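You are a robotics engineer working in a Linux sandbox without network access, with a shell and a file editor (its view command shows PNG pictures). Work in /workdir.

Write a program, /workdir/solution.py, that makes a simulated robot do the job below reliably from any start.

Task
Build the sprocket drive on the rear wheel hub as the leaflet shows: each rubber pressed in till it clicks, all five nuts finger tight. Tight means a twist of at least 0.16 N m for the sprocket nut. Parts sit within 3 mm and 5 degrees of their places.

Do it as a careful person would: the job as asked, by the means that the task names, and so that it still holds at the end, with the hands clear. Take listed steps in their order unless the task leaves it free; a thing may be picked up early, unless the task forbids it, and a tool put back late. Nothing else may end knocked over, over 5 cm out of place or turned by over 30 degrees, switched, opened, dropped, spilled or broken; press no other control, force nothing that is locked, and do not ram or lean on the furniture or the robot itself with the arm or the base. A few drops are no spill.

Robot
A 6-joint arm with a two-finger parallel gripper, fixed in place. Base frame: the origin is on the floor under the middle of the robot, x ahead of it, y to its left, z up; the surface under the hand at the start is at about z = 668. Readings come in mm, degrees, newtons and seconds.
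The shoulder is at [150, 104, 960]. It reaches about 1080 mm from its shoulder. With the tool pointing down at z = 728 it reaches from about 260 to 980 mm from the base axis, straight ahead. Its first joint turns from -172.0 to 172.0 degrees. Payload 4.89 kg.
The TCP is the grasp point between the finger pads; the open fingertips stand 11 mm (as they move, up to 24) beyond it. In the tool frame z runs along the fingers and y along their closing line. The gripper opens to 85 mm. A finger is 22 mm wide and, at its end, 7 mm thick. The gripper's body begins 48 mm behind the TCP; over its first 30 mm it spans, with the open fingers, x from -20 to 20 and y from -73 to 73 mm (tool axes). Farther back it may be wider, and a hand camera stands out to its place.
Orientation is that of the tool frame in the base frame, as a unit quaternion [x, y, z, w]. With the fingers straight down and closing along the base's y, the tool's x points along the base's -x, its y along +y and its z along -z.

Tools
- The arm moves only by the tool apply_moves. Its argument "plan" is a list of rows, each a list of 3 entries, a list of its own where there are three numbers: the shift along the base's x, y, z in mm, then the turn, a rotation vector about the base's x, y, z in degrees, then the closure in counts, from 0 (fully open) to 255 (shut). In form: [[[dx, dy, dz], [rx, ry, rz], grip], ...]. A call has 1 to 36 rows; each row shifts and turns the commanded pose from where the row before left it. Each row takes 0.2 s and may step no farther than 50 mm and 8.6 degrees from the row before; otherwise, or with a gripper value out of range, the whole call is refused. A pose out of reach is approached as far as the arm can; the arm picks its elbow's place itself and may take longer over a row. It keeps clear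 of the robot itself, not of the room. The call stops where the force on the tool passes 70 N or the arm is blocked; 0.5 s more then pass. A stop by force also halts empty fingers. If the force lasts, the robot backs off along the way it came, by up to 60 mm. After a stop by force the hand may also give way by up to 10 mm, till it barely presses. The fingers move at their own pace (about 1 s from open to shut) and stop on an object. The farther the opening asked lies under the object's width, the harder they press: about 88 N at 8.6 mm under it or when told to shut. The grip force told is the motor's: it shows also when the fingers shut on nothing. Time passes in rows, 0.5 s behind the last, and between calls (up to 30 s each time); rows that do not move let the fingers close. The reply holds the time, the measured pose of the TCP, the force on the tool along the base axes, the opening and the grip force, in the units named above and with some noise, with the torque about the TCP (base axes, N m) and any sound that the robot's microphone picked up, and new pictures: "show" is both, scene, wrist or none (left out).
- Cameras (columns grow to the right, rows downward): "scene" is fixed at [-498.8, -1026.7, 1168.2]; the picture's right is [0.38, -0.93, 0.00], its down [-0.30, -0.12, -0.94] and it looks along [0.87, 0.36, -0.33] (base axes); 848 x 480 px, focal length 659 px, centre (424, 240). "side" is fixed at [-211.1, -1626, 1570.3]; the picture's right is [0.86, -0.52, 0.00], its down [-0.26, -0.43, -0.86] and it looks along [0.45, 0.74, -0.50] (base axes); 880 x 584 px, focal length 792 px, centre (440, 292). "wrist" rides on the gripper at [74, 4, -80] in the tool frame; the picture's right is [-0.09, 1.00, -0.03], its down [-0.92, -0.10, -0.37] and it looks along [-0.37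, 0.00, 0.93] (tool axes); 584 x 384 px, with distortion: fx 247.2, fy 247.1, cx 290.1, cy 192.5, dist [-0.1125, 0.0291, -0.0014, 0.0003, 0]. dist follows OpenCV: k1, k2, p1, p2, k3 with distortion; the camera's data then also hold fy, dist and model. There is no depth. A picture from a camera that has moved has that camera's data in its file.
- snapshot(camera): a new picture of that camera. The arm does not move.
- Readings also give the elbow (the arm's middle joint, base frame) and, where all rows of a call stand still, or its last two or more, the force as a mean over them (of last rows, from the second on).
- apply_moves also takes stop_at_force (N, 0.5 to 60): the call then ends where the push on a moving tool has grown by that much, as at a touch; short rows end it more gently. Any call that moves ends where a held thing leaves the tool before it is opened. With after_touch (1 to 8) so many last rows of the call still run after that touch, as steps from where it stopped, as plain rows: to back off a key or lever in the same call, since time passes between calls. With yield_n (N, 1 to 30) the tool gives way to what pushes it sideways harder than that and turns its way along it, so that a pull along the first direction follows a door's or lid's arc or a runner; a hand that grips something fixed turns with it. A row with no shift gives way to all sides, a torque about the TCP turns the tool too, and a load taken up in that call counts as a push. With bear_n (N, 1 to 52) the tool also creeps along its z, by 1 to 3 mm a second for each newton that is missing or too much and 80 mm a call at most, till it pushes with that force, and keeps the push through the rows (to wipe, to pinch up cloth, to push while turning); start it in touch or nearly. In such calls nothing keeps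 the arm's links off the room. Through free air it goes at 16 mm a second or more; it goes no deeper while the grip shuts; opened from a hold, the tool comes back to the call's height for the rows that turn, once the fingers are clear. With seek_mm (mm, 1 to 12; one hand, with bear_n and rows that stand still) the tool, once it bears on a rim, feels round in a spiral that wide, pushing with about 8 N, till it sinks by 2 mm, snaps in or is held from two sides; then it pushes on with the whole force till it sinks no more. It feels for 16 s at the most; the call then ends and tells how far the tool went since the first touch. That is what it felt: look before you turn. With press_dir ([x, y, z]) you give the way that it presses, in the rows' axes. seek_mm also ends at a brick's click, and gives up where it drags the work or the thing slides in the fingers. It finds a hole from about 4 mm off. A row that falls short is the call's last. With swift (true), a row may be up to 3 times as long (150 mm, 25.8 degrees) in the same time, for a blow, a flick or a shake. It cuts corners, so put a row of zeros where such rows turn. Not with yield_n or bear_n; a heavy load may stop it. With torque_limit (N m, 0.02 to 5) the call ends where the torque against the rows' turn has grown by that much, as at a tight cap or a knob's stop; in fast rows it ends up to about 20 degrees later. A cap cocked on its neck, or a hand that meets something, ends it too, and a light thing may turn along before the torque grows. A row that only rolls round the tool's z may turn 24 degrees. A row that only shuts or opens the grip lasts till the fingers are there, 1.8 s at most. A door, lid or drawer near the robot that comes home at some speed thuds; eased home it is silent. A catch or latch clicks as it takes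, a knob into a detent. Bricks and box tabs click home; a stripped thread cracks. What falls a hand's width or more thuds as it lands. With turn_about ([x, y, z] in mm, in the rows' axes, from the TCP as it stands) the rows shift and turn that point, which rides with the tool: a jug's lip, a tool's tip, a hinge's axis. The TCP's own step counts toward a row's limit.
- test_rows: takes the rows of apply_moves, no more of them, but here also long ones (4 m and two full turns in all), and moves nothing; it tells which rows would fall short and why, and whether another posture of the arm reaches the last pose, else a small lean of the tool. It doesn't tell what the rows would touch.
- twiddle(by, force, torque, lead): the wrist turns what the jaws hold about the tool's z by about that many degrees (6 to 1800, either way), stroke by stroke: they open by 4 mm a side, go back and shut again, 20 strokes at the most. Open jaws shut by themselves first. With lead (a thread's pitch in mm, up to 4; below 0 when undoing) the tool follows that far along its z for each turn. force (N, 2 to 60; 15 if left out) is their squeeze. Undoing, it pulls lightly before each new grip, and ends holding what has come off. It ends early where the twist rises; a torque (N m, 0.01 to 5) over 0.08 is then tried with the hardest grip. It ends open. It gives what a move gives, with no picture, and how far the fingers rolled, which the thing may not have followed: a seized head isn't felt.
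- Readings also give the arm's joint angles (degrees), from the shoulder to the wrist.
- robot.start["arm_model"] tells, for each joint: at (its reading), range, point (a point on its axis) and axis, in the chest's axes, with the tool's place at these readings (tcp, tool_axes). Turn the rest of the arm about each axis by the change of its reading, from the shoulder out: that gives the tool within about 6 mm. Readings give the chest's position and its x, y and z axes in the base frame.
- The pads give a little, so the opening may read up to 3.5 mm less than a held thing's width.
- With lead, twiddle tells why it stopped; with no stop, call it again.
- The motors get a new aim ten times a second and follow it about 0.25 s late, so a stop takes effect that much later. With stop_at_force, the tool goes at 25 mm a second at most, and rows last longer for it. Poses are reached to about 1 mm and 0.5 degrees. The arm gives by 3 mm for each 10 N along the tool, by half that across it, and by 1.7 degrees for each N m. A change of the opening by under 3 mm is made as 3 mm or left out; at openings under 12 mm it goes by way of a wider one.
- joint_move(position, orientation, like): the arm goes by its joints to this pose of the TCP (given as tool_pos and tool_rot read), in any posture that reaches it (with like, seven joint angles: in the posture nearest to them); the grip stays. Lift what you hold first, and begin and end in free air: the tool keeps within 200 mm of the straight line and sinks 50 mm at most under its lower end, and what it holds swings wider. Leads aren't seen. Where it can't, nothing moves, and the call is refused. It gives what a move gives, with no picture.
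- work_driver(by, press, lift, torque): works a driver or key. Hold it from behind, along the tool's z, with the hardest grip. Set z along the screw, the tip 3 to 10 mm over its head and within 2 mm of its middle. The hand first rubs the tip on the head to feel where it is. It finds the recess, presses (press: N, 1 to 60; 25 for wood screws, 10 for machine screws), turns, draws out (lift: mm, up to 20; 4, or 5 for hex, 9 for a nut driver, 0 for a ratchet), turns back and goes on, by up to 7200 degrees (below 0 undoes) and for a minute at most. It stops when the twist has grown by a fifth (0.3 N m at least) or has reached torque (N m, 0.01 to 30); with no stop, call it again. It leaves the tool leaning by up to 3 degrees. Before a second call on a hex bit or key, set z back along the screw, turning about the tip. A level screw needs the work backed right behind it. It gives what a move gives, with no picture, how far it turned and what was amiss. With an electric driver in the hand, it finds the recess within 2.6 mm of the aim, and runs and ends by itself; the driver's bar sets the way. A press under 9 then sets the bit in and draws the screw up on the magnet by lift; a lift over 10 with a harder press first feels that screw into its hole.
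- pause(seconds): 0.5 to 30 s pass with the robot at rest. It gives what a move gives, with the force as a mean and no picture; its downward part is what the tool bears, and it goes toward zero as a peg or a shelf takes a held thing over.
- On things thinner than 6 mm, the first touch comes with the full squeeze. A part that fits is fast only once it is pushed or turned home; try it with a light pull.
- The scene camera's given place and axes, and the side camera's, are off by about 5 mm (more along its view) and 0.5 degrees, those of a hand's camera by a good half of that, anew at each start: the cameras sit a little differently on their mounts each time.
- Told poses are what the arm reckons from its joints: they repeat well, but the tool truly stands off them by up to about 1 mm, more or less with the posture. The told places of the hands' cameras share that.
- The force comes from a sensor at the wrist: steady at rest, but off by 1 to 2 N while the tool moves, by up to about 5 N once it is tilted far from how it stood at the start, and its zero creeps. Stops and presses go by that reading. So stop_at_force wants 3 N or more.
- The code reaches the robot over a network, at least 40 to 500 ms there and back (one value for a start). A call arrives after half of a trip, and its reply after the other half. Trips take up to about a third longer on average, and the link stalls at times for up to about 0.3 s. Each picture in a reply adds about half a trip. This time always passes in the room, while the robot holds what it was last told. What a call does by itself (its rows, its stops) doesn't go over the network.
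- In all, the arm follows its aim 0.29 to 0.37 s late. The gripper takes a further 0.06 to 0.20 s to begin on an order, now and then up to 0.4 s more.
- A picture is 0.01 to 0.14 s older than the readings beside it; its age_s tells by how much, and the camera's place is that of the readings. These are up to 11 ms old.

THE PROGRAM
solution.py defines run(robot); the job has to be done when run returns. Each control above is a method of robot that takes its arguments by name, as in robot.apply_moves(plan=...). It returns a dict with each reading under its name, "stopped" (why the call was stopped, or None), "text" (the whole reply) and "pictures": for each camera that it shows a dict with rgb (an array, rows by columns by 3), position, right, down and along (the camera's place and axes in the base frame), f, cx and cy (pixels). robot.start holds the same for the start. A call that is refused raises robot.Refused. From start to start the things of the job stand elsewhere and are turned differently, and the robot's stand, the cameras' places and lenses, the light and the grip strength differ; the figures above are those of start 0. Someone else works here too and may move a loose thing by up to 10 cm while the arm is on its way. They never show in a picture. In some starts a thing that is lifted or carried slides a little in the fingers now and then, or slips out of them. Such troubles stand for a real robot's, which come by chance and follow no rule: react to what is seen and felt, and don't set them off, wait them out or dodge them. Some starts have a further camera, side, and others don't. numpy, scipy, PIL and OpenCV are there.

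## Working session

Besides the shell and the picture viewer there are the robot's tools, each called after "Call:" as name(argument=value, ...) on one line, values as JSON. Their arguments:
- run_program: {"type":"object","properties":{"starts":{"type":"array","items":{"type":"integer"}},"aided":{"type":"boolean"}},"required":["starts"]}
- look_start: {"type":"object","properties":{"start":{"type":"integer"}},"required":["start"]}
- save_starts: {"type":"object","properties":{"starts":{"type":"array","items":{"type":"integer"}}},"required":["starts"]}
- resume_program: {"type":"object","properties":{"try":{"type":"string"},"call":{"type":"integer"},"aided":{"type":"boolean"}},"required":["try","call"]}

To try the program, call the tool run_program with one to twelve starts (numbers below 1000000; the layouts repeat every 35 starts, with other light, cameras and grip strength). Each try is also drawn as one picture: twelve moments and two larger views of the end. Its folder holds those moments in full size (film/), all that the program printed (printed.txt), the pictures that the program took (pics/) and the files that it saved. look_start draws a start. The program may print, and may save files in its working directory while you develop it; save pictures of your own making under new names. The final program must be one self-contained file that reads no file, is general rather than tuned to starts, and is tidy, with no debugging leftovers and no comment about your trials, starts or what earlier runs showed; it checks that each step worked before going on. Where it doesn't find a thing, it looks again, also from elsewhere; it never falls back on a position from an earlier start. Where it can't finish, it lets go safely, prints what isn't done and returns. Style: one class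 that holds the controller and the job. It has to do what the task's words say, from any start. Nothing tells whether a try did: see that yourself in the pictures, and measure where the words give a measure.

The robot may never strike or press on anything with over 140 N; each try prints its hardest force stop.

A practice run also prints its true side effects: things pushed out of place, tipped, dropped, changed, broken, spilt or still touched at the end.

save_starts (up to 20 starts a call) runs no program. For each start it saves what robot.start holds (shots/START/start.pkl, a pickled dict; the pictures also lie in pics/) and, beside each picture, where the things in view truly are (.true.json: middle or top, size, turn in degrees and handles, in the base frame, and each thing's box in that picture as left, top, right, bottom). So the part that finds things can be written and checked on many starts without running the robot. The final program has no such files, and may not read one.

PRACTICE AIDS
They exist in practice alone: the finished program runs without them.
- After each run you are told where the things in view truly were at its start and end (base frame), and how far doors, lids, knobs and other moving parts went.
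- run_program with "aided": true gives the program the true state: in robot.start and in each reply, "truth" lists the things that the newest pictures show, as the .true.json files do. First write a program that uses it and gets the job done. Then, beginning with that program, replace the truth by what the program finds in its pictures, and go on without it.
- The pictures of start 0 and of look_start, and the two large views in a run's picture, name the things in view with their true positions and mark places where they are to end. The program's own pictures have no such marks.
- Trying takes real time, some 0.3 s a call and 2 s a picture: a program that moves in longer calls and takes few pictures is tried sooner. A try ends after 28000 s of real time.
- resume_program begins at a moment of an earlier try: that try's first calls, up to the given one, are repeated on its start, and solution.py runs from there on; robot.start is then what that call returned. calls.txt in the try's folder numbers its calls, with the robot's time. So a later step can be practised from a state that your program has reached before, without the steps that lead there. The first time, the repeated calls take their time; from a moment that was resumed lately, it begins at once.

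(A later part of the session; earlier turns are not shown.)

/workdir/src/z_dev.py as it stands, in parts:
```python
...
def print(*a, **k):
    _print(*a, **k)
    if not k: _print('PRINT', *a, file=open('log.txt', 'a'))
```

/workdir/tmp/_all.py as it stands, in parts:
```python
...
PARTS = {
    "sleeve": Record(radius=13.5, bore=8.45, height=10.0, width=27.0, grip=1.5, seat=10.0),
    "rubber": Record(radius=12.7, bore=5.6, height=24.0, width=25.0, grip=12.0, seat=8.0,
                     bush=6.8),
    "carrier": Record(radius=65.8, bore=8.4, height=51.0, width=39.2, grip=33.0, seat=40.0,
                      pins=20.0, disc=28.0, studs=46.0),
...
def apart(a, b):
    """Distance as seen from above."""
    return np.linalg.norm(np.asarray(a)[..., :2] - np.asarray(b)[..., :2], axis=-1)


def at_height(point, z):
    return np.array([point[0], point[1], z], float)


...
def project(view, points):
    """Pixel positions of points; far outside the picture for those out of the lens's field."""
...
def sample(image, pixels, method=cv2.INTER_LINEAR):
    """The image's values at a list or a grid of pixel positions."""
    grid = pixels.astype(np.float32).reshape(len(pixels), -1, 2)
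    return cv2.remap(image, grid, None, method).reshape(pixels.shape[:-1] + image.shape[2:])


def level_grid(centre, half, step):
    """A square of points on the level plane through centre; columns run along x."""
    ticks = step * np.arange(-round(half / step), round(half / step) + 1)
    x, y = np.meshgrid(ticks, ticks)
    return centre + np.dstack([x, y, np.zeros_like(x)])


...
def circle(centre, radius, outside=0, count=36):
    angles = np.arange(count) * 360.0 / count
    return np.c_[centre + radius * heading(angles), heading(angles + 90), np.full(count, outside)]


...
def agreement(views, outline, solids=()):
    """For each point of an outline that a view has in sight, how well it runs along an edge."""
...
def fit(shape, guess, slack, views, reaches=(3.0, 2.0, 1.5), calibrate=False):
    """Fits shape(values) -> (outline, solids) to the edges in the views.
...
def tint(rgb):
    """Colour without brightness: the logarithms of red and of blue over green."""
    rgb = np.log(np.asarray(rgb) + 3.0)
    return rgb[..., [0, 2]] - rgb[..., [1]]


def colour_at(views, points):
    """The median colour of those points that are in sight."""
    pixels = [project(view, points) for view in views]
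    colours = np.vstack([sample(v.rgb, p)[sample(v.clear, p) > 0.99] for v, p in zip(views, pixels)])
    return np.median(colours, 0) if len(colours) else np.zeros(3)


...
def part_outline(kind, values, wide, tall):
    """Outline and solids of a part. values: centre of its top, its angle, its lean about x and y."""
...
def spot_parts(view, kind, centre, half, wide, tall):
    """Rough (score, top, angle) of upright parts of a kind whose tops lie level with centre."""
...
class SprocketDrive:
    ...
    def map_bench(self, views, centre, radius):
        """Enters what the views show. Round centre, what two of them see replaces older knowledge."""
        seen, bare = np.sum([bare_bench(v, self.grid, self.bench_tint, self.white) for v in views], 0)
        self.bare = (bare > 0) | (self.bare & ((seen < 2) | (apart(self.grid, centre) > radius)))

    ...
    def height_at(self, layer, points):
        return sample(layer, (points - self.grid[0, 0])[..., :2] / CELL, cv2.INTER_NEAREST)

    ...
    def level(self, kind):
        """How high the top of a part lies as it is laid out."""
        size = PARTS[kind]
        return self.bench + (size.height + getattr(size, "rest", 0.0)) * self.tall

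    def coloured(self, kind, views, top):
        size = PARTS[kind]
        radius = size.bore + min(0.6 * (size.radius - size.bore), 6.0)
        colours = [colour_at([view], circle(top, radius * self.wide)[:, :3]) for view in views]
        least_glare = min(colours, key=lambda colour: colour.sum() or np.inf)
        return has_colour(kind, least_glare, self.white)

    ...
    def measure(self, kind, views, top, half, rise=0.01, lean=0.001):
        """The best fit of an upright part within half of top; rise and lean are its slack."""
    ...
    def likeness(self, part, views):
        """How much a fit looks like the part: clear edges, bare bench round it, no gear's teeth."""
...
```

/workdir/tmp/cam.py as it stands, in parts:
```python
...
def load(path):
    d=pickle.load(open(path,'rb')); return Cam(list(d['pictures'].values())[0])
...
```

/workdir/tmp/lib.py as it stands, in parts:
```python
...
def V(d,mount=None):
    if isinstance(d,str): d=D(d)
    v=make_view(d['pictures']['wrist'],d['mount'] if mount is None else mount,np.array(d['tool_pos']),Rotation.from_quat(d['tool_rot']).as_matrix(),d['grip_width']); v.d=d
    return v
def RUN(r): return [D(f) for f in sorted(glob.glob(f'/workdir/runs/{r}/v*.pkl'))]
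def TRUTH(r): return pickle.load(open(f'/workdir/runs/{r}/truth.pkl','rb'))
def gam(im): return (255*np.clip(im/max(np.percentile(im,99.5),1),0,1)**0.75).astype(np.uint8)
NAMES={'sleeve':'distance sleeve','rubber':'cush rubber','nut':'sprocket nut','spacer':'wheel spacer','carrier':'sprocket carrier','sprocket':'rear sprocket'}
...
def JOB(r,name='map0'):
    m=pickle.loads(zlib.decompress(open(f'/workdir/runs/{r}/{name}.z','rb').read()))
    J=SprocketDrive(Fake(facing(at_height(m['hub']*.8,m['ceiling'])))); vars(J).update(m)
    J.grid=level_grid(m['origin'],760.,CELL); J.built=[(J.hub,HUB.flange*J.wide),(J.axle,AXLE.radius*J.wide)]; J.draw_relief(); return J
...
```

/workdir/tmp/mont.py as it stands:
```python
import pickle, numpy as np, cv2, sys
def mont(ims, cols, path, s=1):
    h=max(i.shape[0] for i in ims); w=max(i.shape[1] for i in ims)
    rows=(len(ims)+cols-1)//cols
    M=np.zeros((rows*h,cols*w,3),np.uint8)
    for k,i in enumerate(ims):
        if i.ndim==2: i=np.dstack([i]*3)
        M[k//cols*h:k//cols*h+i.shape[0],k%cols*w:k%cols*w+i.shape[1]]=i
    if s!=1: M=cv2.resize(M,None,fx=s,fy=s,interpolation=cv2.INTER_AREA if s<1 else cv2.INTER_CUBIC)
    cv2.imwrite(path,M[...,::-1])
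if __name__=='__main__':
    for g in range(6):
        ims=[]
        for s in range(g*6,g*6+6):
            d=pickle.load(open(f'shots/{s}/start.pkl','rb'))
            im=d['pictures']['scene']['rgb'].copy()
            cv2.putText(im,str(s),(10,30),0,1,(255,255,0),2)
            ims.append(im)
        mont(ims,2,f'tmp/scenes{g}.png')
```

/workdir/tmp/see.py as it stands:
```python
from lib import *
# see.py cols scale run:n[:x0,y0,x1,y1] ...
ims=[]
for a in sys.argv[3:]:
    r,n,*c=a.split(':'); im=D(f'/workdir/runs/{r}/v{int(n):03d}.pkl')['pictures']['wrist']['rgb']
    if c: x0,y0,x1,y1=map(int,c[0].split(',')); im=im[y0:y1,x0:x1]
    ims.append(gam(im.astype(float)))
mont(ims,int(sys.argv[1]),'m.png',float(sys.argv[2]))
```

```bash
cd /workdir/tmp && cat > t40.py <<'E'
import json,glob,collections,numpy as np
S=collections.defaultdict(list)
for s in range(35):
    T={}
    for f in glob.glob(f'/workdir/shots/{s}/**/*.true.json',recursive=True):
        j=json.load(open(f)); j=j if isinstance(j,list) else j.get('things',j)
        for t in j: T[(t['name'],tuple(np.round(t.get('centre',t.get('top',[0])))))]=t
    car=[t for t in T.values() if t['name']=='sprocket carrier']
    if s==0: print(list(T.values())[0])
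    if not car: continue
    w=car[0]['size'][0]/132; h=car[0]['size'][2]/51
    for t in T.values():
        if 'size' in t: S[t['name']].append((s,*(np.array(t['size'])/[w,w,h])))
for k,v in S.items():
    v=np.array(v); print(k,len(v),len(set(v[:,0])),v[:,1:].min(0).round(1),v[:,1:].max(0).round(1))
E
python3 t40.py
```

```text
{'name': 'distance sleeve', 'centre': [207.0, -698.0, 673.0], 'size': [29.0, 27.0, 10.0], 'yaw': -126.0, 'tilt': 0, 'foot_top_z': [668.0, 678.0], 'box': [389, 386, 410, 404]}
distance sleeve 35 35 [27.5 26.2  9.5] [28.6 27.2 10.4]
sprocket carrier 35 35 [132. 132.  51.] [132. 132.  51.]
rear sprocket 35 35 [142.3 142.3   6.5] [143.9 143.9   7.4]
wheel spacer 35 35 [24.5 23.2 13.5] [25.4 24.3 14.4]
cush rubber 175 35 [25.5 24.3 23.4] [26.4 25.2 24.6]
sprocket nut 175 35 [16.5 19.1 10.4] [17.5 20.2 11.4]
cylinder head leaflet 2 2 [370.6 169.2 254. ] [425.7 194.4 293.2]
knurled cover nut 3 3 [23.  23.  15.2] [26.6 26.6 17. ]
```

```bash
cd /workdir/tmp && grep -n "look \|measure\|PRINT" ../runs/015_start11/log.txt | sed -n 18,50p | cut -c1-150
```

```text
18:   look v009 measure_workplace>measure_hub>look
19:19 t48 measure_workplace>touch>travel>follow d[ -0.49  -1.02 114.18] j0.2 F[0.2, 0.4, 0.2] T[-0.04, 0.03, 0.0] w0.0 f23.6  
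20:20 t49 measure_workplace>touch>grip d[ -0.49  -1.02 114.28] j0.2 F[0.0, 0.2, 0.4] T[-0.02, 0.0, 0.0] w0.0 f23.8  
21:21 t56 measure_workplace>touch>feel d[-0.39 -0.82 89.08] j0.3 F[0.4, 0.0, 1.0] T[0.03, 0.01, -0.01] w0.0 f23.8 STOP stopped in row 30: the force on
22:22 t59 measure_workplace>survey>travel>follow d[ -7.49  -7.42 296.74] j0.1 F[0.3, 0.1, -0.2] T[-0.01, 0.04, -0.01] w84.7 f0.1  
23:   look v010 measure_workplace>survey>look
24:24 t63 measure_workplace>survey>travel>follow d[-234.29  145.38  296.44] j-0.2 F[0.1, -0.6, -0.2] T[0.1, 0.01, 0.01] w84.7 f0.0  
25:   look v011 measure_workplace>survey>look
26:26 t67 measure_workplace>survey>travel>follow d[-499.99  209.98  297.54] j0.2 F[0.4, -0.1, 0.3] T[0.02, 0.05, 0.0] w84.7 f0.0  
27:   look v012 measure_workplace>survey>look
28:28 t71 measure_workplace>survey>travel>follow d[-641.49 -124.52  296.54] j0.0 F[0.0, 0.6, -0.4] T[-0.08, -0.01, -0.02] w84.7 f0.0  
29:   look v013 measure_workplace>survey>look
30:30 t75 measure_workplace>survey>travel>follow d[-404.09 -140.62  297.34] j-0.2 F[0.2, 0.0, -0.4] T[-0.02, 0.04, -0.01] w84.7 f0.1  
31:   look v014 measure_workplace>survey>look
32:32 t78 measure_workplace>survey>travel>follow d[-205.39 -272.92  296.04] j0.1 F[-0.3, 0.2, 0.3] T[-0.02, -0.05, 0.0] w84.7 f0.0  
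33:   look v015 measure_workplace>survey>look
34:34 t82 measure_workplace>survey>travel>follow d[ -97.59 -510.02  297.04] j0.1 F[-0.2, 0.6, 0.1] T[-0.09, -0.03, 0.01] w84.7 f0.1  
35:   look v016 measure_workplace>survey>look
36:36 t86 measure_workplace>survey>travel>follow d[ 171.81 -265.12  296.44] j0.0 F[-0.1, -0.3, 0.0] T[0.04, -0.04, -0.01] w84.7 f0.2  
37:   look v017 measure_workplace>survey>look
39:38 t102 measure_workplace>touch>travel>follow d[-129.99   79.38  -38.56] j0.1 F[-0.1, -0.3, 0.3] T[0.06, -0.03, -0.01] w0.0 f25.8  
40:39 t103 measure_workplace>touch>grip d[-129.89   79.28  -38.46] j0.1 F[-0.1, 0.3, -0.2] T[-0.02, -0.02, -0.01] w0.0 f25.2  
41:40 t108 measure_workplace>touch>feel d[-129.99   79.78  -55.36] j0.1 F[-0.1, 0.0, 0.5] T[0.01, -0.03, -0.02] w0.0 f25.6 STOP stopped in row 19: the
43:   look v018 slide_on>take>locate>look_round>look
45:   look v019 slide_on>take>locate>look_round>look
46:   measure sleeve q0.49 d[  73.44 -341.95  -68.82] a12.0 lean[0. 0.] err[ 169.53 -227.13   -0.8 ] yaw28.0 tilt0
48:   look v020 slide_on>take>locate>look_round>look
50:   look v021 slide_on>take>locate>look_round>look
51:   measure sleeve q0.56 d[ 246.19 -501.64  -67.97] a48.0 lean[-0.  0.] err[ 342.27 -386.83    0.05] yaw28.0 tilt0
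53:   look v022 slide_on>take>locate>look_round>look
55:   look v023 slide_on>take>locate>look_round>look
56:   measure sleeve q0.59 d[ 332.02 -641.47  -67.61] a52.0 lean[0. 0.] err[ 428.11 -526.66    0.41] yaw28.0 tilt0
58:   look v024 slide_on>take>pick>look
```

```bash
cd /workdir/tmp && cat > t41.py <<'E'
from lib import *
from multiprocessing import Pool
def one(r):
    ds=RUN(r); maps=sorted(glob.glob(f'/workdir/runs/{r}/map*.z'))
    if not maps: return []
    J=JOB(r,maps[0].split('/')[-1][:-2]); out=[]; seen=[]
    idx=[i for i,d in enumerate(ds) if 'look_round' in d['by']]
    for i in idx[::2]:
        if i+1>=len(ds): continue
        d=ds[i]; vs=[V(d),V(ds[i+1])]; J.bench=d['state']['bench']
        T=(d.get('truth') or [])+(ds[i+1].get('truth') or []) or TRUTH(r)
        place=np.array(d['tool_pos'])
        for k in ('sleeve','rubber','nut','spacer'):
            c=at_height(place,J.level(k)); cand=[]
            for v in vs:
                for s,top,a in spot_parts(v,k,c,70,J.wide,J.tall):
                    if s>0.36 and apart(top,c)<80 and apart(top,J.hub)>73*J.wide and all(apart(top,o)>8 for o in cand): cand.append(top)
            for top in cand:
                if sum(kk==k and apart(top,o)<6 for kk,o in seen)>=2: continue
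                seen.append((k,top))
                p=J.measure(k,vs,top,6.,rise=2.)
                if p.quality<0.35: continue
                t=min(T,key=lambda t:apart(t['centre'],p.top)) ; name=t['name'] if apart(t['centre'],p.top)<5 else '?'
                out.append(dict(run=r,i=i,kind=k,part=p,name=name,true=name==NAMES[k] and apart(t['centre'],p.top)<2.5,off=apart(top,c),dz=p.top[2]-c[2]))
    return out
if __name__=='__main__':
    runs=[os.path.basename(p) for p in sorted(glob.glob('/workdir/runs/01[1-5]_*'))]
    with Pool(2) as P: res=sum(P.map(one,runs,1),[])
    pickle.dump(res,open('cands.pkl','wb'))
    for k in ('sleeve','rubber','nut','spacer'): print(k,sum(c['true'] for c in res if c['kind']==k),sum(not c['true'] for c in res if c['kind']==k))
E
time OMP_NUM_THREADS=1 python3 t41.py
```

```text
sleeve 31 420
rubber 148 123
nut 168 288
spacer 27 294
real	3m25.627s
user	6m28.304s
sys	0m1.420s
```

```bash
cd /workdir/tmp && cat > t42.py <<'E'
from lib import *
from multiprocessing import Pool
C=pickle.load(open('cands.pkl','rb'))
def one(r):
    cs=[c for c in C if c['run']==r]; maps=sorted(glob.glob(f'/workdir/runs/{r}/map*.z'))
    J=JOB(r,maps[0].split('/')[-1][:-2]); last=None
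    for c in cs:
        if c['i']!=last:
            last=c['i']; vs=[V(f'/workdir/runs/{r}/v{last+1+j:03d}.pkl') for j in (0,1)]; J.bench=vs[0].d['state']['bench']
            J.map_bench(vs,np.array(vs[0].d['tool_pos']),130.)
        p=c['part']; k=p.kind; size=PARTS[k]
        def shape(v):
            a=part_outline(k,np.r_[v[:4],0,0],J.wide*(1+v[4]/size.bore),J.tall)[0][:36]
            b=part_outline(k,np.r_[v[:4],0,0],J.wide*(1+v[5]/size.radius),J.tall)[0][36:]
            return np.vstack([a,b]),[]
        v,sup=fit(shape,np.r_[p.top,p.angle,0,0],[2,2,2,5,2,2],vs)
        c['db'],c['dr'],c['sup']=v[4],v[5],sup
        c['col']=J.coloured(k,vs,p.top)
        rad=size.bore + min(0.6 * (size.radius - size.bore), 6.0)
        c['tints']=np.array([tint(colour_at([w],circle(p.top,rad*J.wide)[:,:3]))-J.white for w in vs])
        c['bright']=np.array([colour_at([w],circle(p.top,rad*J.wide)[:,:3]).mean()/colour_at([w],circle(at_height(p.top,J.bench),(size.radius+12)*J.wide)[:,:3]).mean() for w in vs])
        radius = size.radius * J.wide
        rings = [circle(p.top, radius + gap, count=72) for gap in (2.5, 4.0, 6.0, 8.0)]
        c['teeth'] = max((agreement(vs, ring) < -0.25).mean() for ring in rings)
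        c['bare'] = J.height_at(J.bare.astype(np.float32), rings[-1][:, :3]).mean()
        c['like']=J.likeness(p,vs); c['hub']=apart(p.top,J.hub)/J.wide
        c['im']=np.hstack([gam(sample(w.rgb,project(w,level_grid(p.top,26,.5)),cv2.INTER_CUBIC)) for w in vs])
    return cs
if __name__=='__main__':
    with Pool(2) as P: res=sum(P.map(one,sorted({c['run'] for c in C}),1),[])
    pickle.dump(res,open('cands2.pkl','wb'))
E
time OMP_NUM_THREADS=1 python3 t42.py 2>&1 | grep -v Warn | tail -3
cat > t43.py <<'E'
from lib import *
C=pickle.load(open('cands2.pkl','rb')); ims=[]
for k in ('sleeve','rubber','nut','spacer'):
    T=[c for c in C if c['kind']==k and c['true']]; F=[c for c in C if c['kind']==k and not c['true']]
    print(k)
    for f in ('db','dr','sup','dz','teeth','bare','like'): print('   ',f,np.percentile([c[f] for c in T],[0,3,50,97,100]),end='')
    print('\n    q',np.percentile([c['part'].quality for c in T],[0,3,50,97,100]))
    for tag,L in (('T',sorted(T,key=lambda c:c['like'])[:3]),('F',sorted(F,key=lambda c:-c['like'])[:7])):
      for c in L:
        print(f"  {tag} {c['run']} {c['i']} {c['name']} q{c['part'].quality:.2f}",' '.join(f'{f} {c[f]:.2f}' for f in ('like','db','dr','sup','dz','teeth','bare')),f"hub {c['hub']:.0f} off {c['off']:.0f}"); ims.append(c['im'])
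mont(ims,5,'m.png',1.3)
E
python3 t43.py
```

```text
sleeve
    db [-0.86 -0.78 -0.53 -0.23 -0.14]    dr [-0.07 -0.04  0.34  0.69  0.72]    sup [0.6  0.63 0.73 0.83 0.88]    dz [-2.44 -2.04 -0.39  0.43  0.55]    teeth [0.   0.   0.01 0.11 0.12]    bare [0.88 0.91 1.   1.   1.  ]    like [0.82 0.87 0.99 1.07 1.12]
    q [0.58 0.63 0.74 0.82 0.88]
  T 011_start0 23 distance sleeve q0.58 like 0.82 db -0.86 dr 0.60 sup 0.72 dz -2.44 teeth 0.00 bare 0.96 hub 310 off 69
  T 015_start34 20 distance sleeve q0.63 like 0.88 db -0.74 dr 0.55 sup 0.76 dz 0.02 teeth 0.00 bare 1.00 hub 316 off 2
  T 014_start31 17 distance sleeve q0.69 like 0.89 db -0.63 dr 0.30 sup 0.71 dz -0.48 teeth 0.12 bare 0.93 hub 116 off 1
  F 015_start11 25 thrust collar q0.63 like 0.88 db 0.39 dr 0.57 sup 0.42 dz -1.76 teeth 0.00 bare 1.00 hub 204 off 2
  F 015_start18 50 thrust collar q0.64 like 0.87 db 0.21 dr -1.02 sup 0.36 dz -6.91 teeth 0.08 bare 0.92 hub 473 off 70
  F 015_start11 21 thrust collar q0.59 like 0.84 db 0.64 dr -0.35 sup 0.44 dz -0.24 teeth 0.00 bare 1.00 hub 702 off 10
  F 015_start18 78 thrust collar q0.64 like 0.84 db 0.15 dr 0.05 sup 0.41 dz -8.06 teeth 0.10 bare 0.83 hub 474 off 69
  F 015_start18 60 thrust collar q0.57 like 0.78 db 0.24 dr -1.19 sup 0.38 dz -4.36 teeth 0.09 bare 0.86 hub 473 off 56
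  F 015_start11 95 thrust collar q0.53 like 0.78 db -0.24 dr -0.84 sup 0.40 dz -0.78 teeth 0.01 bare 1.00 hub 115 off 46
  F 011_start11 55 thrust collar q0.61 like 0.77 db 0.52 dr -3.85 sup 0.44 dz -1.03 teeth 0.13 bare 0.89 hub 542 off 1
rubber
    db [-1.36 -1.01 -0.5  -0.32 -0.26]    dr [0.04 0.07 0.18 0.32 0.99]    sup [0.61 0.67 0.88 0.97 0.97]    dz [-2.52 -1.57 -0.65  0.34  0.66]    teeth [0.   0.01 0.05 0.17 0.29]    bare [0.64 0.66 1.   1.   1.  ]    like [0.54 0.78 1.05 1.12 1.14]
    q [0.73 0.75 0.81 0.88 0.89]
  T 011_start11 29 cush rubber q0.76 like 0.54 db -0.49 dr 0.18 sup 0.73 dz -0.38 teeth 0.29 bare 0.65 hub 95 off 68
  T 015_start11 29 cush rubber q0.77 like 0.57 db -0.50 dr 0.17 sup 0.77 dz -0.36 teeth 0.28 bare 0.64 hub 95 off 75
  T 015_start18 36 cush rubber q0.80 like 0.70 db -0.43 dr 0.18 sup 0.93 dz -0.50 teeth 0.23 bare 0.65 hub 98 off 2
  F 011_start11 51 first input gear q0.61 like 0.85 db 2.12 dr -0.94 sup 0.70 dz -12.90 teeth 0.06 bare 0.99 hub 409 off 53
  F 011_start11 41 first input gear q0.54 like 0.79 db 1.72 dr -1.07 sup 0.40 dz -6.86 teeth 0.09 bare 1.00 hub 405 off 4
  F 011_start34 32 ? q0.40 like 0.65 db 1.56 dr -1.29 sup 0.30 dz -2.34 teeth 0.04 bare 1.00 hub 125 off 69
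  F 015_start34 43 ? q0.39 like 0.64 db -0.89 dr -1.00 sup 0.29 dz -4.40 teeth 0.02 bare 1.00 hub 176 off 78
  F 012_start0 65 sprocket nut q0.38 like 0.63 db 2.20 dr -3.66 sup 0.48 dz -5.75 teeth 0.01 bare 1.00 hub 332 off 4
  F 012_start5 55 ? q0.37 like 0.62 db 2.12 dr -1.73 sup 0.31 dz 0.22 teeth 0.01 bare 1.00 hub 173 off 58
  F 012_start0 57 ? q0.37 like 0.62 db -0.08 dr -2.01 sup 0.30 dz 0.84 teeth 0.01 bare 1.00 hub 240 off 56
nut
    db [-0.85 -0.77 -0.38 -0.12 -0.08]    dr [-0.05  0.02  0.15  0.36  0.5 ]    sup [0.56 0.81 0.94 0.99 1.  ]    dz [-1.65 -1.18 -0.23  0.79  1.03]    teeth [0.   0.01 0.03 0.09 0.19]    bare [0.85 0.88 1.   1.   1.  ]    like [0.   0.95 1.07 1.14 1.2 ]
    q [0.42 0.7  0.83 0.89 0.95]
  T 015_start1 78 sprocket nut q0.42 like 0.00 db -0.12 dr 0.11 sup 0.56 dz -0.13 teeth 0.11 bare 0.88 hub 94 off 59
  T 015_start1 70 sprocket nut q0.45 like 0.48 db -0.11 dr 0.07 sup 0.59 dz 0.46 teeth 0.19 bare 0.89 hub 94 off 35
  T 014_start34 32 sprocket nut q0.68 like 0.93 db -0.33 dr 0.06 sup 0.88 dz -0.28 teeth 0.06 bare 1.00 hub 172 off 71
  F 012_start0 21 ? q0.55 like 0.71 db -0.17 dr -0.68 sup 0.58 dz -6.15 teeth 0.10 bare 0.64 hub 235 off 5
  F 011_start0 51 ? q0.56 like 0.71 db -0.51 dr -0.66 sup 0.62 dz -6.03 teeth 0.11 bare 0.67 hub 185 off 5
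  F 012_start0 29 ? q0.56 like 0.71 db -0.37 dr -0.64 sup 0.61 dz -6.74 teeth 0.10 bare 0.62 hub 164 off 5
  F 011_start0 19 ? q0.56 like 0.70 db -0.37 dr -0.65 sup 0.65 dz -6.56 teeth 0.11 bare 0.65 hub 152 off 4
  F 011_start7 28 cush rubber q0.50 like 0.70 db -0.20 dr -1.34 sup 0.69 dz 2.74 teeth 0.01 bare 0.78 hub 318 off 3
  F 011_start0 17 ? q0.56 like 0.70 db -0.39 dr -0.66 sup 0.56 dz -6.98 teeth 0.11 bare 0.64 hub 164 off 4
  F 015_start34 43 ? q0.54 like 0.69 db 0.20 dr -0.96 sup 0.60 dz -6.46 teeth 0.10 bare 0.61 hub 242 off 3
spacer
    db [-1.28 -1.24 -0.75 -0.47 -0.46]    dr [-0.19 -0.13  0.12  0.34  0.35]    sup [0.6  0.64 0.77 0.86 0.86]    dz [-1.3  -1.21 -0.52  0.67  0.84]    teeth [0.   0.   0.02 0.06 0.08]    bare [0.81 0.81 0.93 1.   1.  ]    like [0.77 0.79 0.97 1.11 1.12]
    q [0.53 0.56 0.74 0.89 0.89]
  T 015_start1 94 wheel spacer q0.53 like 0.77 db -1.28 dr 0.05 sup 0.68 dz -0.54 teeth 0.01 bare 0.94 hub 321 off 66
  T 015_start1 96 wheel spacer q0.57 like 0.80 db -1.23 dr 0.10 sup 0.71 dz -0.65 teeth 0.01 bare 0.94 hub 320 off 59
  T 011_start11 17 wheel spacer q0.60 like 0.84 db -1.09 dr 0.00 sup 0.81 dz -0.02 teeth 0.00 bare 0.97 hub 214 off 66
  F 011_start11 45 third input gear q0.59 like 0.07 db -0.89 dr 2.63 sup 0.91 dz 2.12 teeth 0.37 bare 0.06 hub 356 off 51
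  F 011_start0 17 cush rubber q0.40 like 0.00 db 4.28 dr 0.70 sup 0.64 dz 0.51 teeth 0.00 bare 1.00 hub 168 off 2
  F 011_start0 17 cush rubber q0.40 like 0.00 db 0.60 dr -2.48 sup 0.31 dz -0.44 teeth 0.01 bare 0.93 hub 154 off 72
  F 011_start0 19 cush rubber q0.36 like 0.00 db 0.32 dr -2.88 sup 0.34 dz 0.08 teeth 0.04 bare 1.00 hub 170 off 70
  F 011_start0 19 cush rubber q0.41 like 0.00 db 4.55 dr 0.95 sup 0.65 dz 1.30 teeth 0.01 bare 1.00 hub 161 off 4
  F 011_start0 19 sprocket nut q0.42 like 0.00 db 1.21 dr -2.39 sup 0.63 dz -3.82 teeth 0.00 bare 0.97 hub 232 off 79
  F 011_start0 21 sprocket nut q0.53 like 0.00 db -1.50 dr -1.38 sup 0.43 dz -7.71 teeth 0.00 bare 1.00 hub 236 off 1
real	1m27.686s
user	2m42.744s
sys	0m5.430s
```

View /workdir/tmp/m.png

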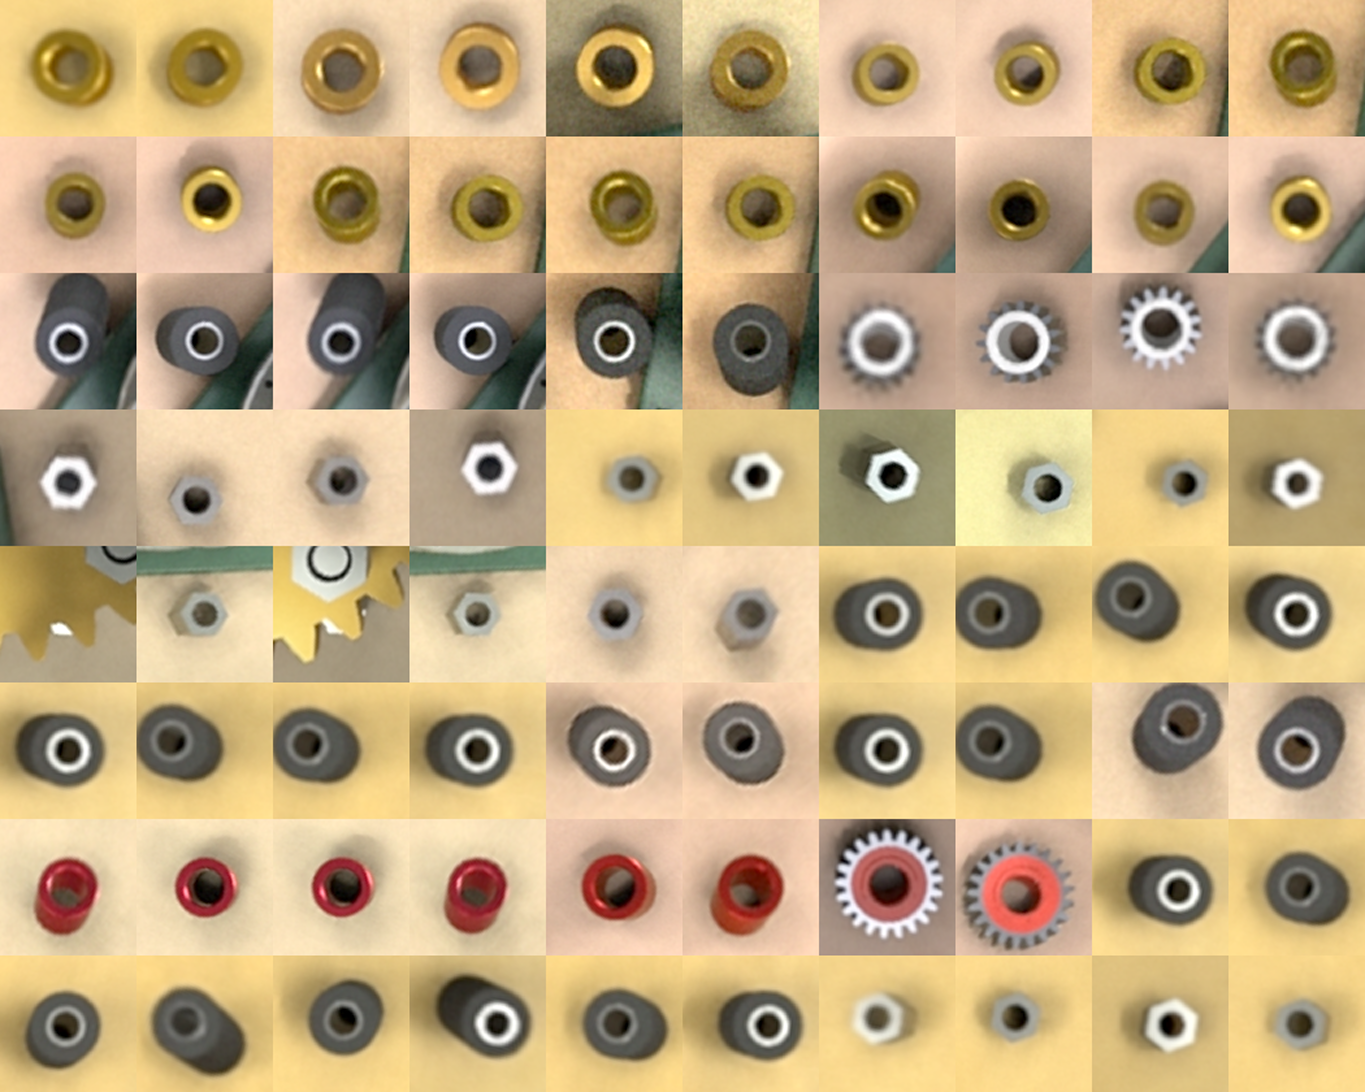

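```bash
cd /workdir/tmp && cat > t43.py <<'E'
from lib import *
C=pickle.load(open('cands2.pkl','rb')); ims=[]
for c in C:
    mis=max(abs(c['db']+.6)-.6,0)+max(abs(c['dr']-.25)-.5,0)+0.5*max(abs(c['dz']+.5)-2,0)
    c['s']=(c['part'].quality+c['sup'])/2-0.25*mis
for k in ('sleeve','rubber','nut','spacer'):
    T=[c for c in C if c['kind']==k and c['true']]; F=[c for c in C if c['kind']==k and not c['true'] and c['name']!=NAMES[k]]
    print(k,np.percentile([c['s'] for c in T],[0,3,50,97,100]),'tints',np.percentile(np.vstack([c['tints'] for c in T]),[0,2,50,98,100],axis=0).T)
    for tag,L in (('T',sorted(T,key=lambda c:c['s'])[:2]),('F',sorted(F,key=lambda c:-c['s'])[:3]),('Fc',sorted([c for c in F if c['col']],key=lambda c:-c['s'])[:3])):
      for c in L:
        print(f"  {tag} {c['run']} {c['i']} {c['name']} q{c['part'].quality:.2f}",' '.join(f'{f} {c[f]:.2f}' for f in ('s','db','dr','sup','dz','teeth')),f"off {c['off']:.0f}",c['tints'].ravel()); ims.append(c['im'])
E
python3 t43.py
```

```text
sleeve [0.65 0.65 0.74 0.82 0.84] tints [[ 0.1   0.18  0.24  0.3   0.31]
 [-1.55 -1.48 -1.05 -0.55 -0.52]]
  T 011_start0 23 distance sleeve q0.58 s 0.65 db -0.86 dr 0.60 sup 0.72 dz -2.44 teeth 0.00 off 69 [ 0.29 -1.55  0.28 -1.43]
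  T 011_start11 29 distance sleeve q0.71 s 0.65 db -0.46 dr 0.61 sup 0.60 dz -0.11 teeth 0.00 off 1 [ 0.21 -0.98  0.23 -1.1 ]
  F 015_start34 18 second input gear q0.76 s 0.75 db -1.30 dr -0.63 sup 0.98 dz -0.25 teeth 0.50 off 66 [ 0.21 -0.77  0.22 -0.95]
  F 011_start11 45 third input gear q0.80 s 0.75 db -0.89 dr 1.13 sup 0.89 dz 0.31 teeth 0.56 off 53 [ 0.78 -0.08  1.14 -0.21]
  F 014_start34 18 second input gear q0.74 s 0.73 db -1.30 dr -0.64 sup 0.97 dz -0.22 teeth 0.48 off 65 [ 0.21 -0.8   0.21 -0.95]
  Fc 015_start34 18 second input gear q0.76 s 0.75 db -1.30 dr -0.63 sup 0.98 dz -0.25 teeth 0.50 off 66 [ 0.21 -0.77  0.22 -0.95]
  Fc 014_start34 18 second input gear q0.74 s 0.73 db -1.30 dr -0.64 sup 0.97 dz -0.22 teeth 0.48 off 65 [ 0.21 -0.8   0.21 -0.95]
  Fc 011_start34 38 second input gear q0.75 s 0.73 db -1.32 dr -0.63 sup 0.96 dz -0.50 teeth 0.52 off 64 [ 0.21 -0.98  0.21 -0.78]
rubber [0.61 0.73 0.84 0.92 0.93] tints [[-0.03 -0.02  0.01  0.03  0.06]
 [-0.01  0.01  0.04  0.07  0.09]]
  T 011_start34 48 cush rubber q0.73 s 0.61 db -1.36 dr 0.99 sup 0.69 dz -2.52 teeth 0.04 off 3 [0.02 0.01 0.03 0.03]
  T 011_start0 17 cush rubber q0.74 s 0.69 db -0.74 dr 0.60 sup 0.65 dz -1.56 teeth 0.02 off 71 [0.01 0.04 0.01 0.01]
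  F 014_start3 51 ? q0.41 s 0.55 db -0.35 dr 0.40 sup 0.69 dz -2.42 teeth 0.19 off 52 [ 0.22 -1.32  0.21 -1.42]
  F 014_start3 51 ? q0.43 s 0.52 db -0.40 dr 0.55 sup 0.66 dz -2.69 teeth 0.21 off 54 [ 0.2  -1.26  0.22 -1.39]
  F 014_start3 51 ? q0.44 s 0.52 db -0.45 dr 0.78 sup 0.62 dz -2.27 teeth 0.23 off 54 [ 0.11 -0.87  0.22 -1.47]
  Fc 015_start2 80 ? q0.54 s 0.42 db 0.29 dr 0.08 sup 0.45 dz -1.62 teeth 0.30 off 75 [-0.33 -0.06 -0.45  0.71]
  Fc 015_start2 80 ? q0.51 s 0.41 db 0.30 dr 0.54 sup 0.46 dz -1.75 teeth 0.22 off 76 [-0.61  0.78 -0.2   0.02]
  Fc 015_start2 72 ? q0.49 s 0.39 db 0.31 dr 0.51 sup 0.44 dz -1.37 teeth 0.19 off 76 [-0.15 -0.06 -0.62  0.78]
nut [0.49 0.8  0.88 0.94 0.96] tints [[-0.05 -0.02  0.    0.04  0.26]
 [-0.75 -0.04  0.02  0.09  0.13]]
  T 015_start1 78 sprocket nut q0.42 s 0.49 db -0.12 dr 0.11 sup 0.56 dz -0.13 teeth 0.11 off 59 [ 0.26 -0.75 -0.    0.02]
  T 015_start1 70 sprocket nut q0.45 s 0.52 db -0.11 dr 0.07 sup 0.59 dz 0.46 teeth 0.19 off 35 [ 0.19 -0.64  0.01  0.02]
  F 011_start20 36 second input gear q0.71 s 0.58 db -0.04 dr 0.35 sup 0.44 dz -0.83 teeth 0.35 off 44 [ 0.17 -2.5   0.17 -1.67]
  F 011_start31 43 second input gear q0.68 s 0.55 db -0.35 dr 0.39 sup 0.41 dz -0.10 teeth 0.32 off 21 [ 0.27 -1.26  0.26 -1.19]
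  F 011_start31 49 second input gear q0.67 s 0.52 db -0.52 dr 0.52 sup 0.38 dz -0.68 teeth 0.31 off 28 [ 0.25 -1.01  0.27 -1.26]
  Fc 015_start18 50 first input gear q0.69 s 0.46 db 1.13 dr 0.81 sup 0.83 dz -0.97 teeth 0.25 off 13 [ 0.02 -0.03  0.02 -0.04]
  Fc 015_start18 60 first input gear q0.68 s 0.45 db -0.24 dr -0.73 sup 0.46 dz -1.04 teeth 0.23 off 4 [ 0.02 -0.03  0.01 -0.03]
  Fc 011_start0 19 ? q0.38 s 0.38 db -0.82 dr -0.63 sup 0.56 dz 0.01 teeth 0.02 off 77 [ 0.05 -0.02  0.    0.09]
spacer [0.59 0.62 0.77 0.84 0.85] tints [[ 0.81  0.82  1.63  2.11  2.16]
 [-1.34 -1.01 -0.11  0.74  0.75]]
  T 015_start1 94 wheel spacer q0.53 s 0.59 db -1.28 dr 0.05 sup 0.68 dz -0.54 teeth 0.01 off 66 [1.56 0.25 1.61 0.35]
  T 015_start1 96 wheel spacer q0.57 s 0.63 db -1.23 dr 0.10 sup 0.71 dz -0.65 teeth 0.01 off 59 [1.66 0.37 1.54 0.24]
  F 011_start11 43 first input gear q0.94 s 0.91 db -0.77 dr -0.24 sup 0.97 dz -2.82 teeth 0.21 off 74 [ 0.01 -0.05  0.01 -0.03]
  F 015_start11 84 first input gear q0.93 s 0.91 db -0.76 dr -0.19 sup 0.99 dz -2.89 teeth 0.34 off 77 [ 0.   -0.02  0.01 -0.03]
  F 011_start20 38 second input gear q0.86 s 0.89 db -1.28 dr 0.50 sup 0.96 dz -2.37 teeth 0.47 off 61 [ 0.17 -1.65  0.16 -1.86]
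  Fc 011_start11 45 third input gear q0.59 s 0.20 db -0.89 dr 2.63 sup 0.91 dz 2.12 teeth 0.37 off 51 [ 0.79 -0.11  1.08 -0.2 ]
```

```bash
cd /workdir; for f in runs/01[2-5]*/log.txt; do grep -n -B2 "PRINT.*slipped" $f | grep -v "look \|measure" | sed -E 's/F\[[^]]*\] T\[[^]]*\]//; s/  +/ /g' | cut -c1-210 | sed "s|^|$(echo $f | cut -d/ -f2) |"; done
```

```text
015_start11 169-PRINT the sleeve would not go into its place; trying again
015_start11 171:PRINT the sleeve slipped out of the fingers; trying again
015_start11 --
015_start11 797-724 t1625 put_nut>take>pick>grip d[ -75.59 -234.12 -52.36] j99.9 w17.5 f31.5 
015_start11 799:PRINT the nut slipped out of the fingers; trying again
015_start34 199-179 t402 put_rubber>take>pick>grip d[ 8.42 -153.1 -32.83] j-88.5 w23.1 f45.2 
015_start34 201:PRINT the rubber slipped out of the fingers; trying again
```

```bash
cd /workdir/tmp && python3 see.py 2 1.1 015_start1:7 015_start1:71 015_start24:10 015_start18:37
```

```text
(no output)
```

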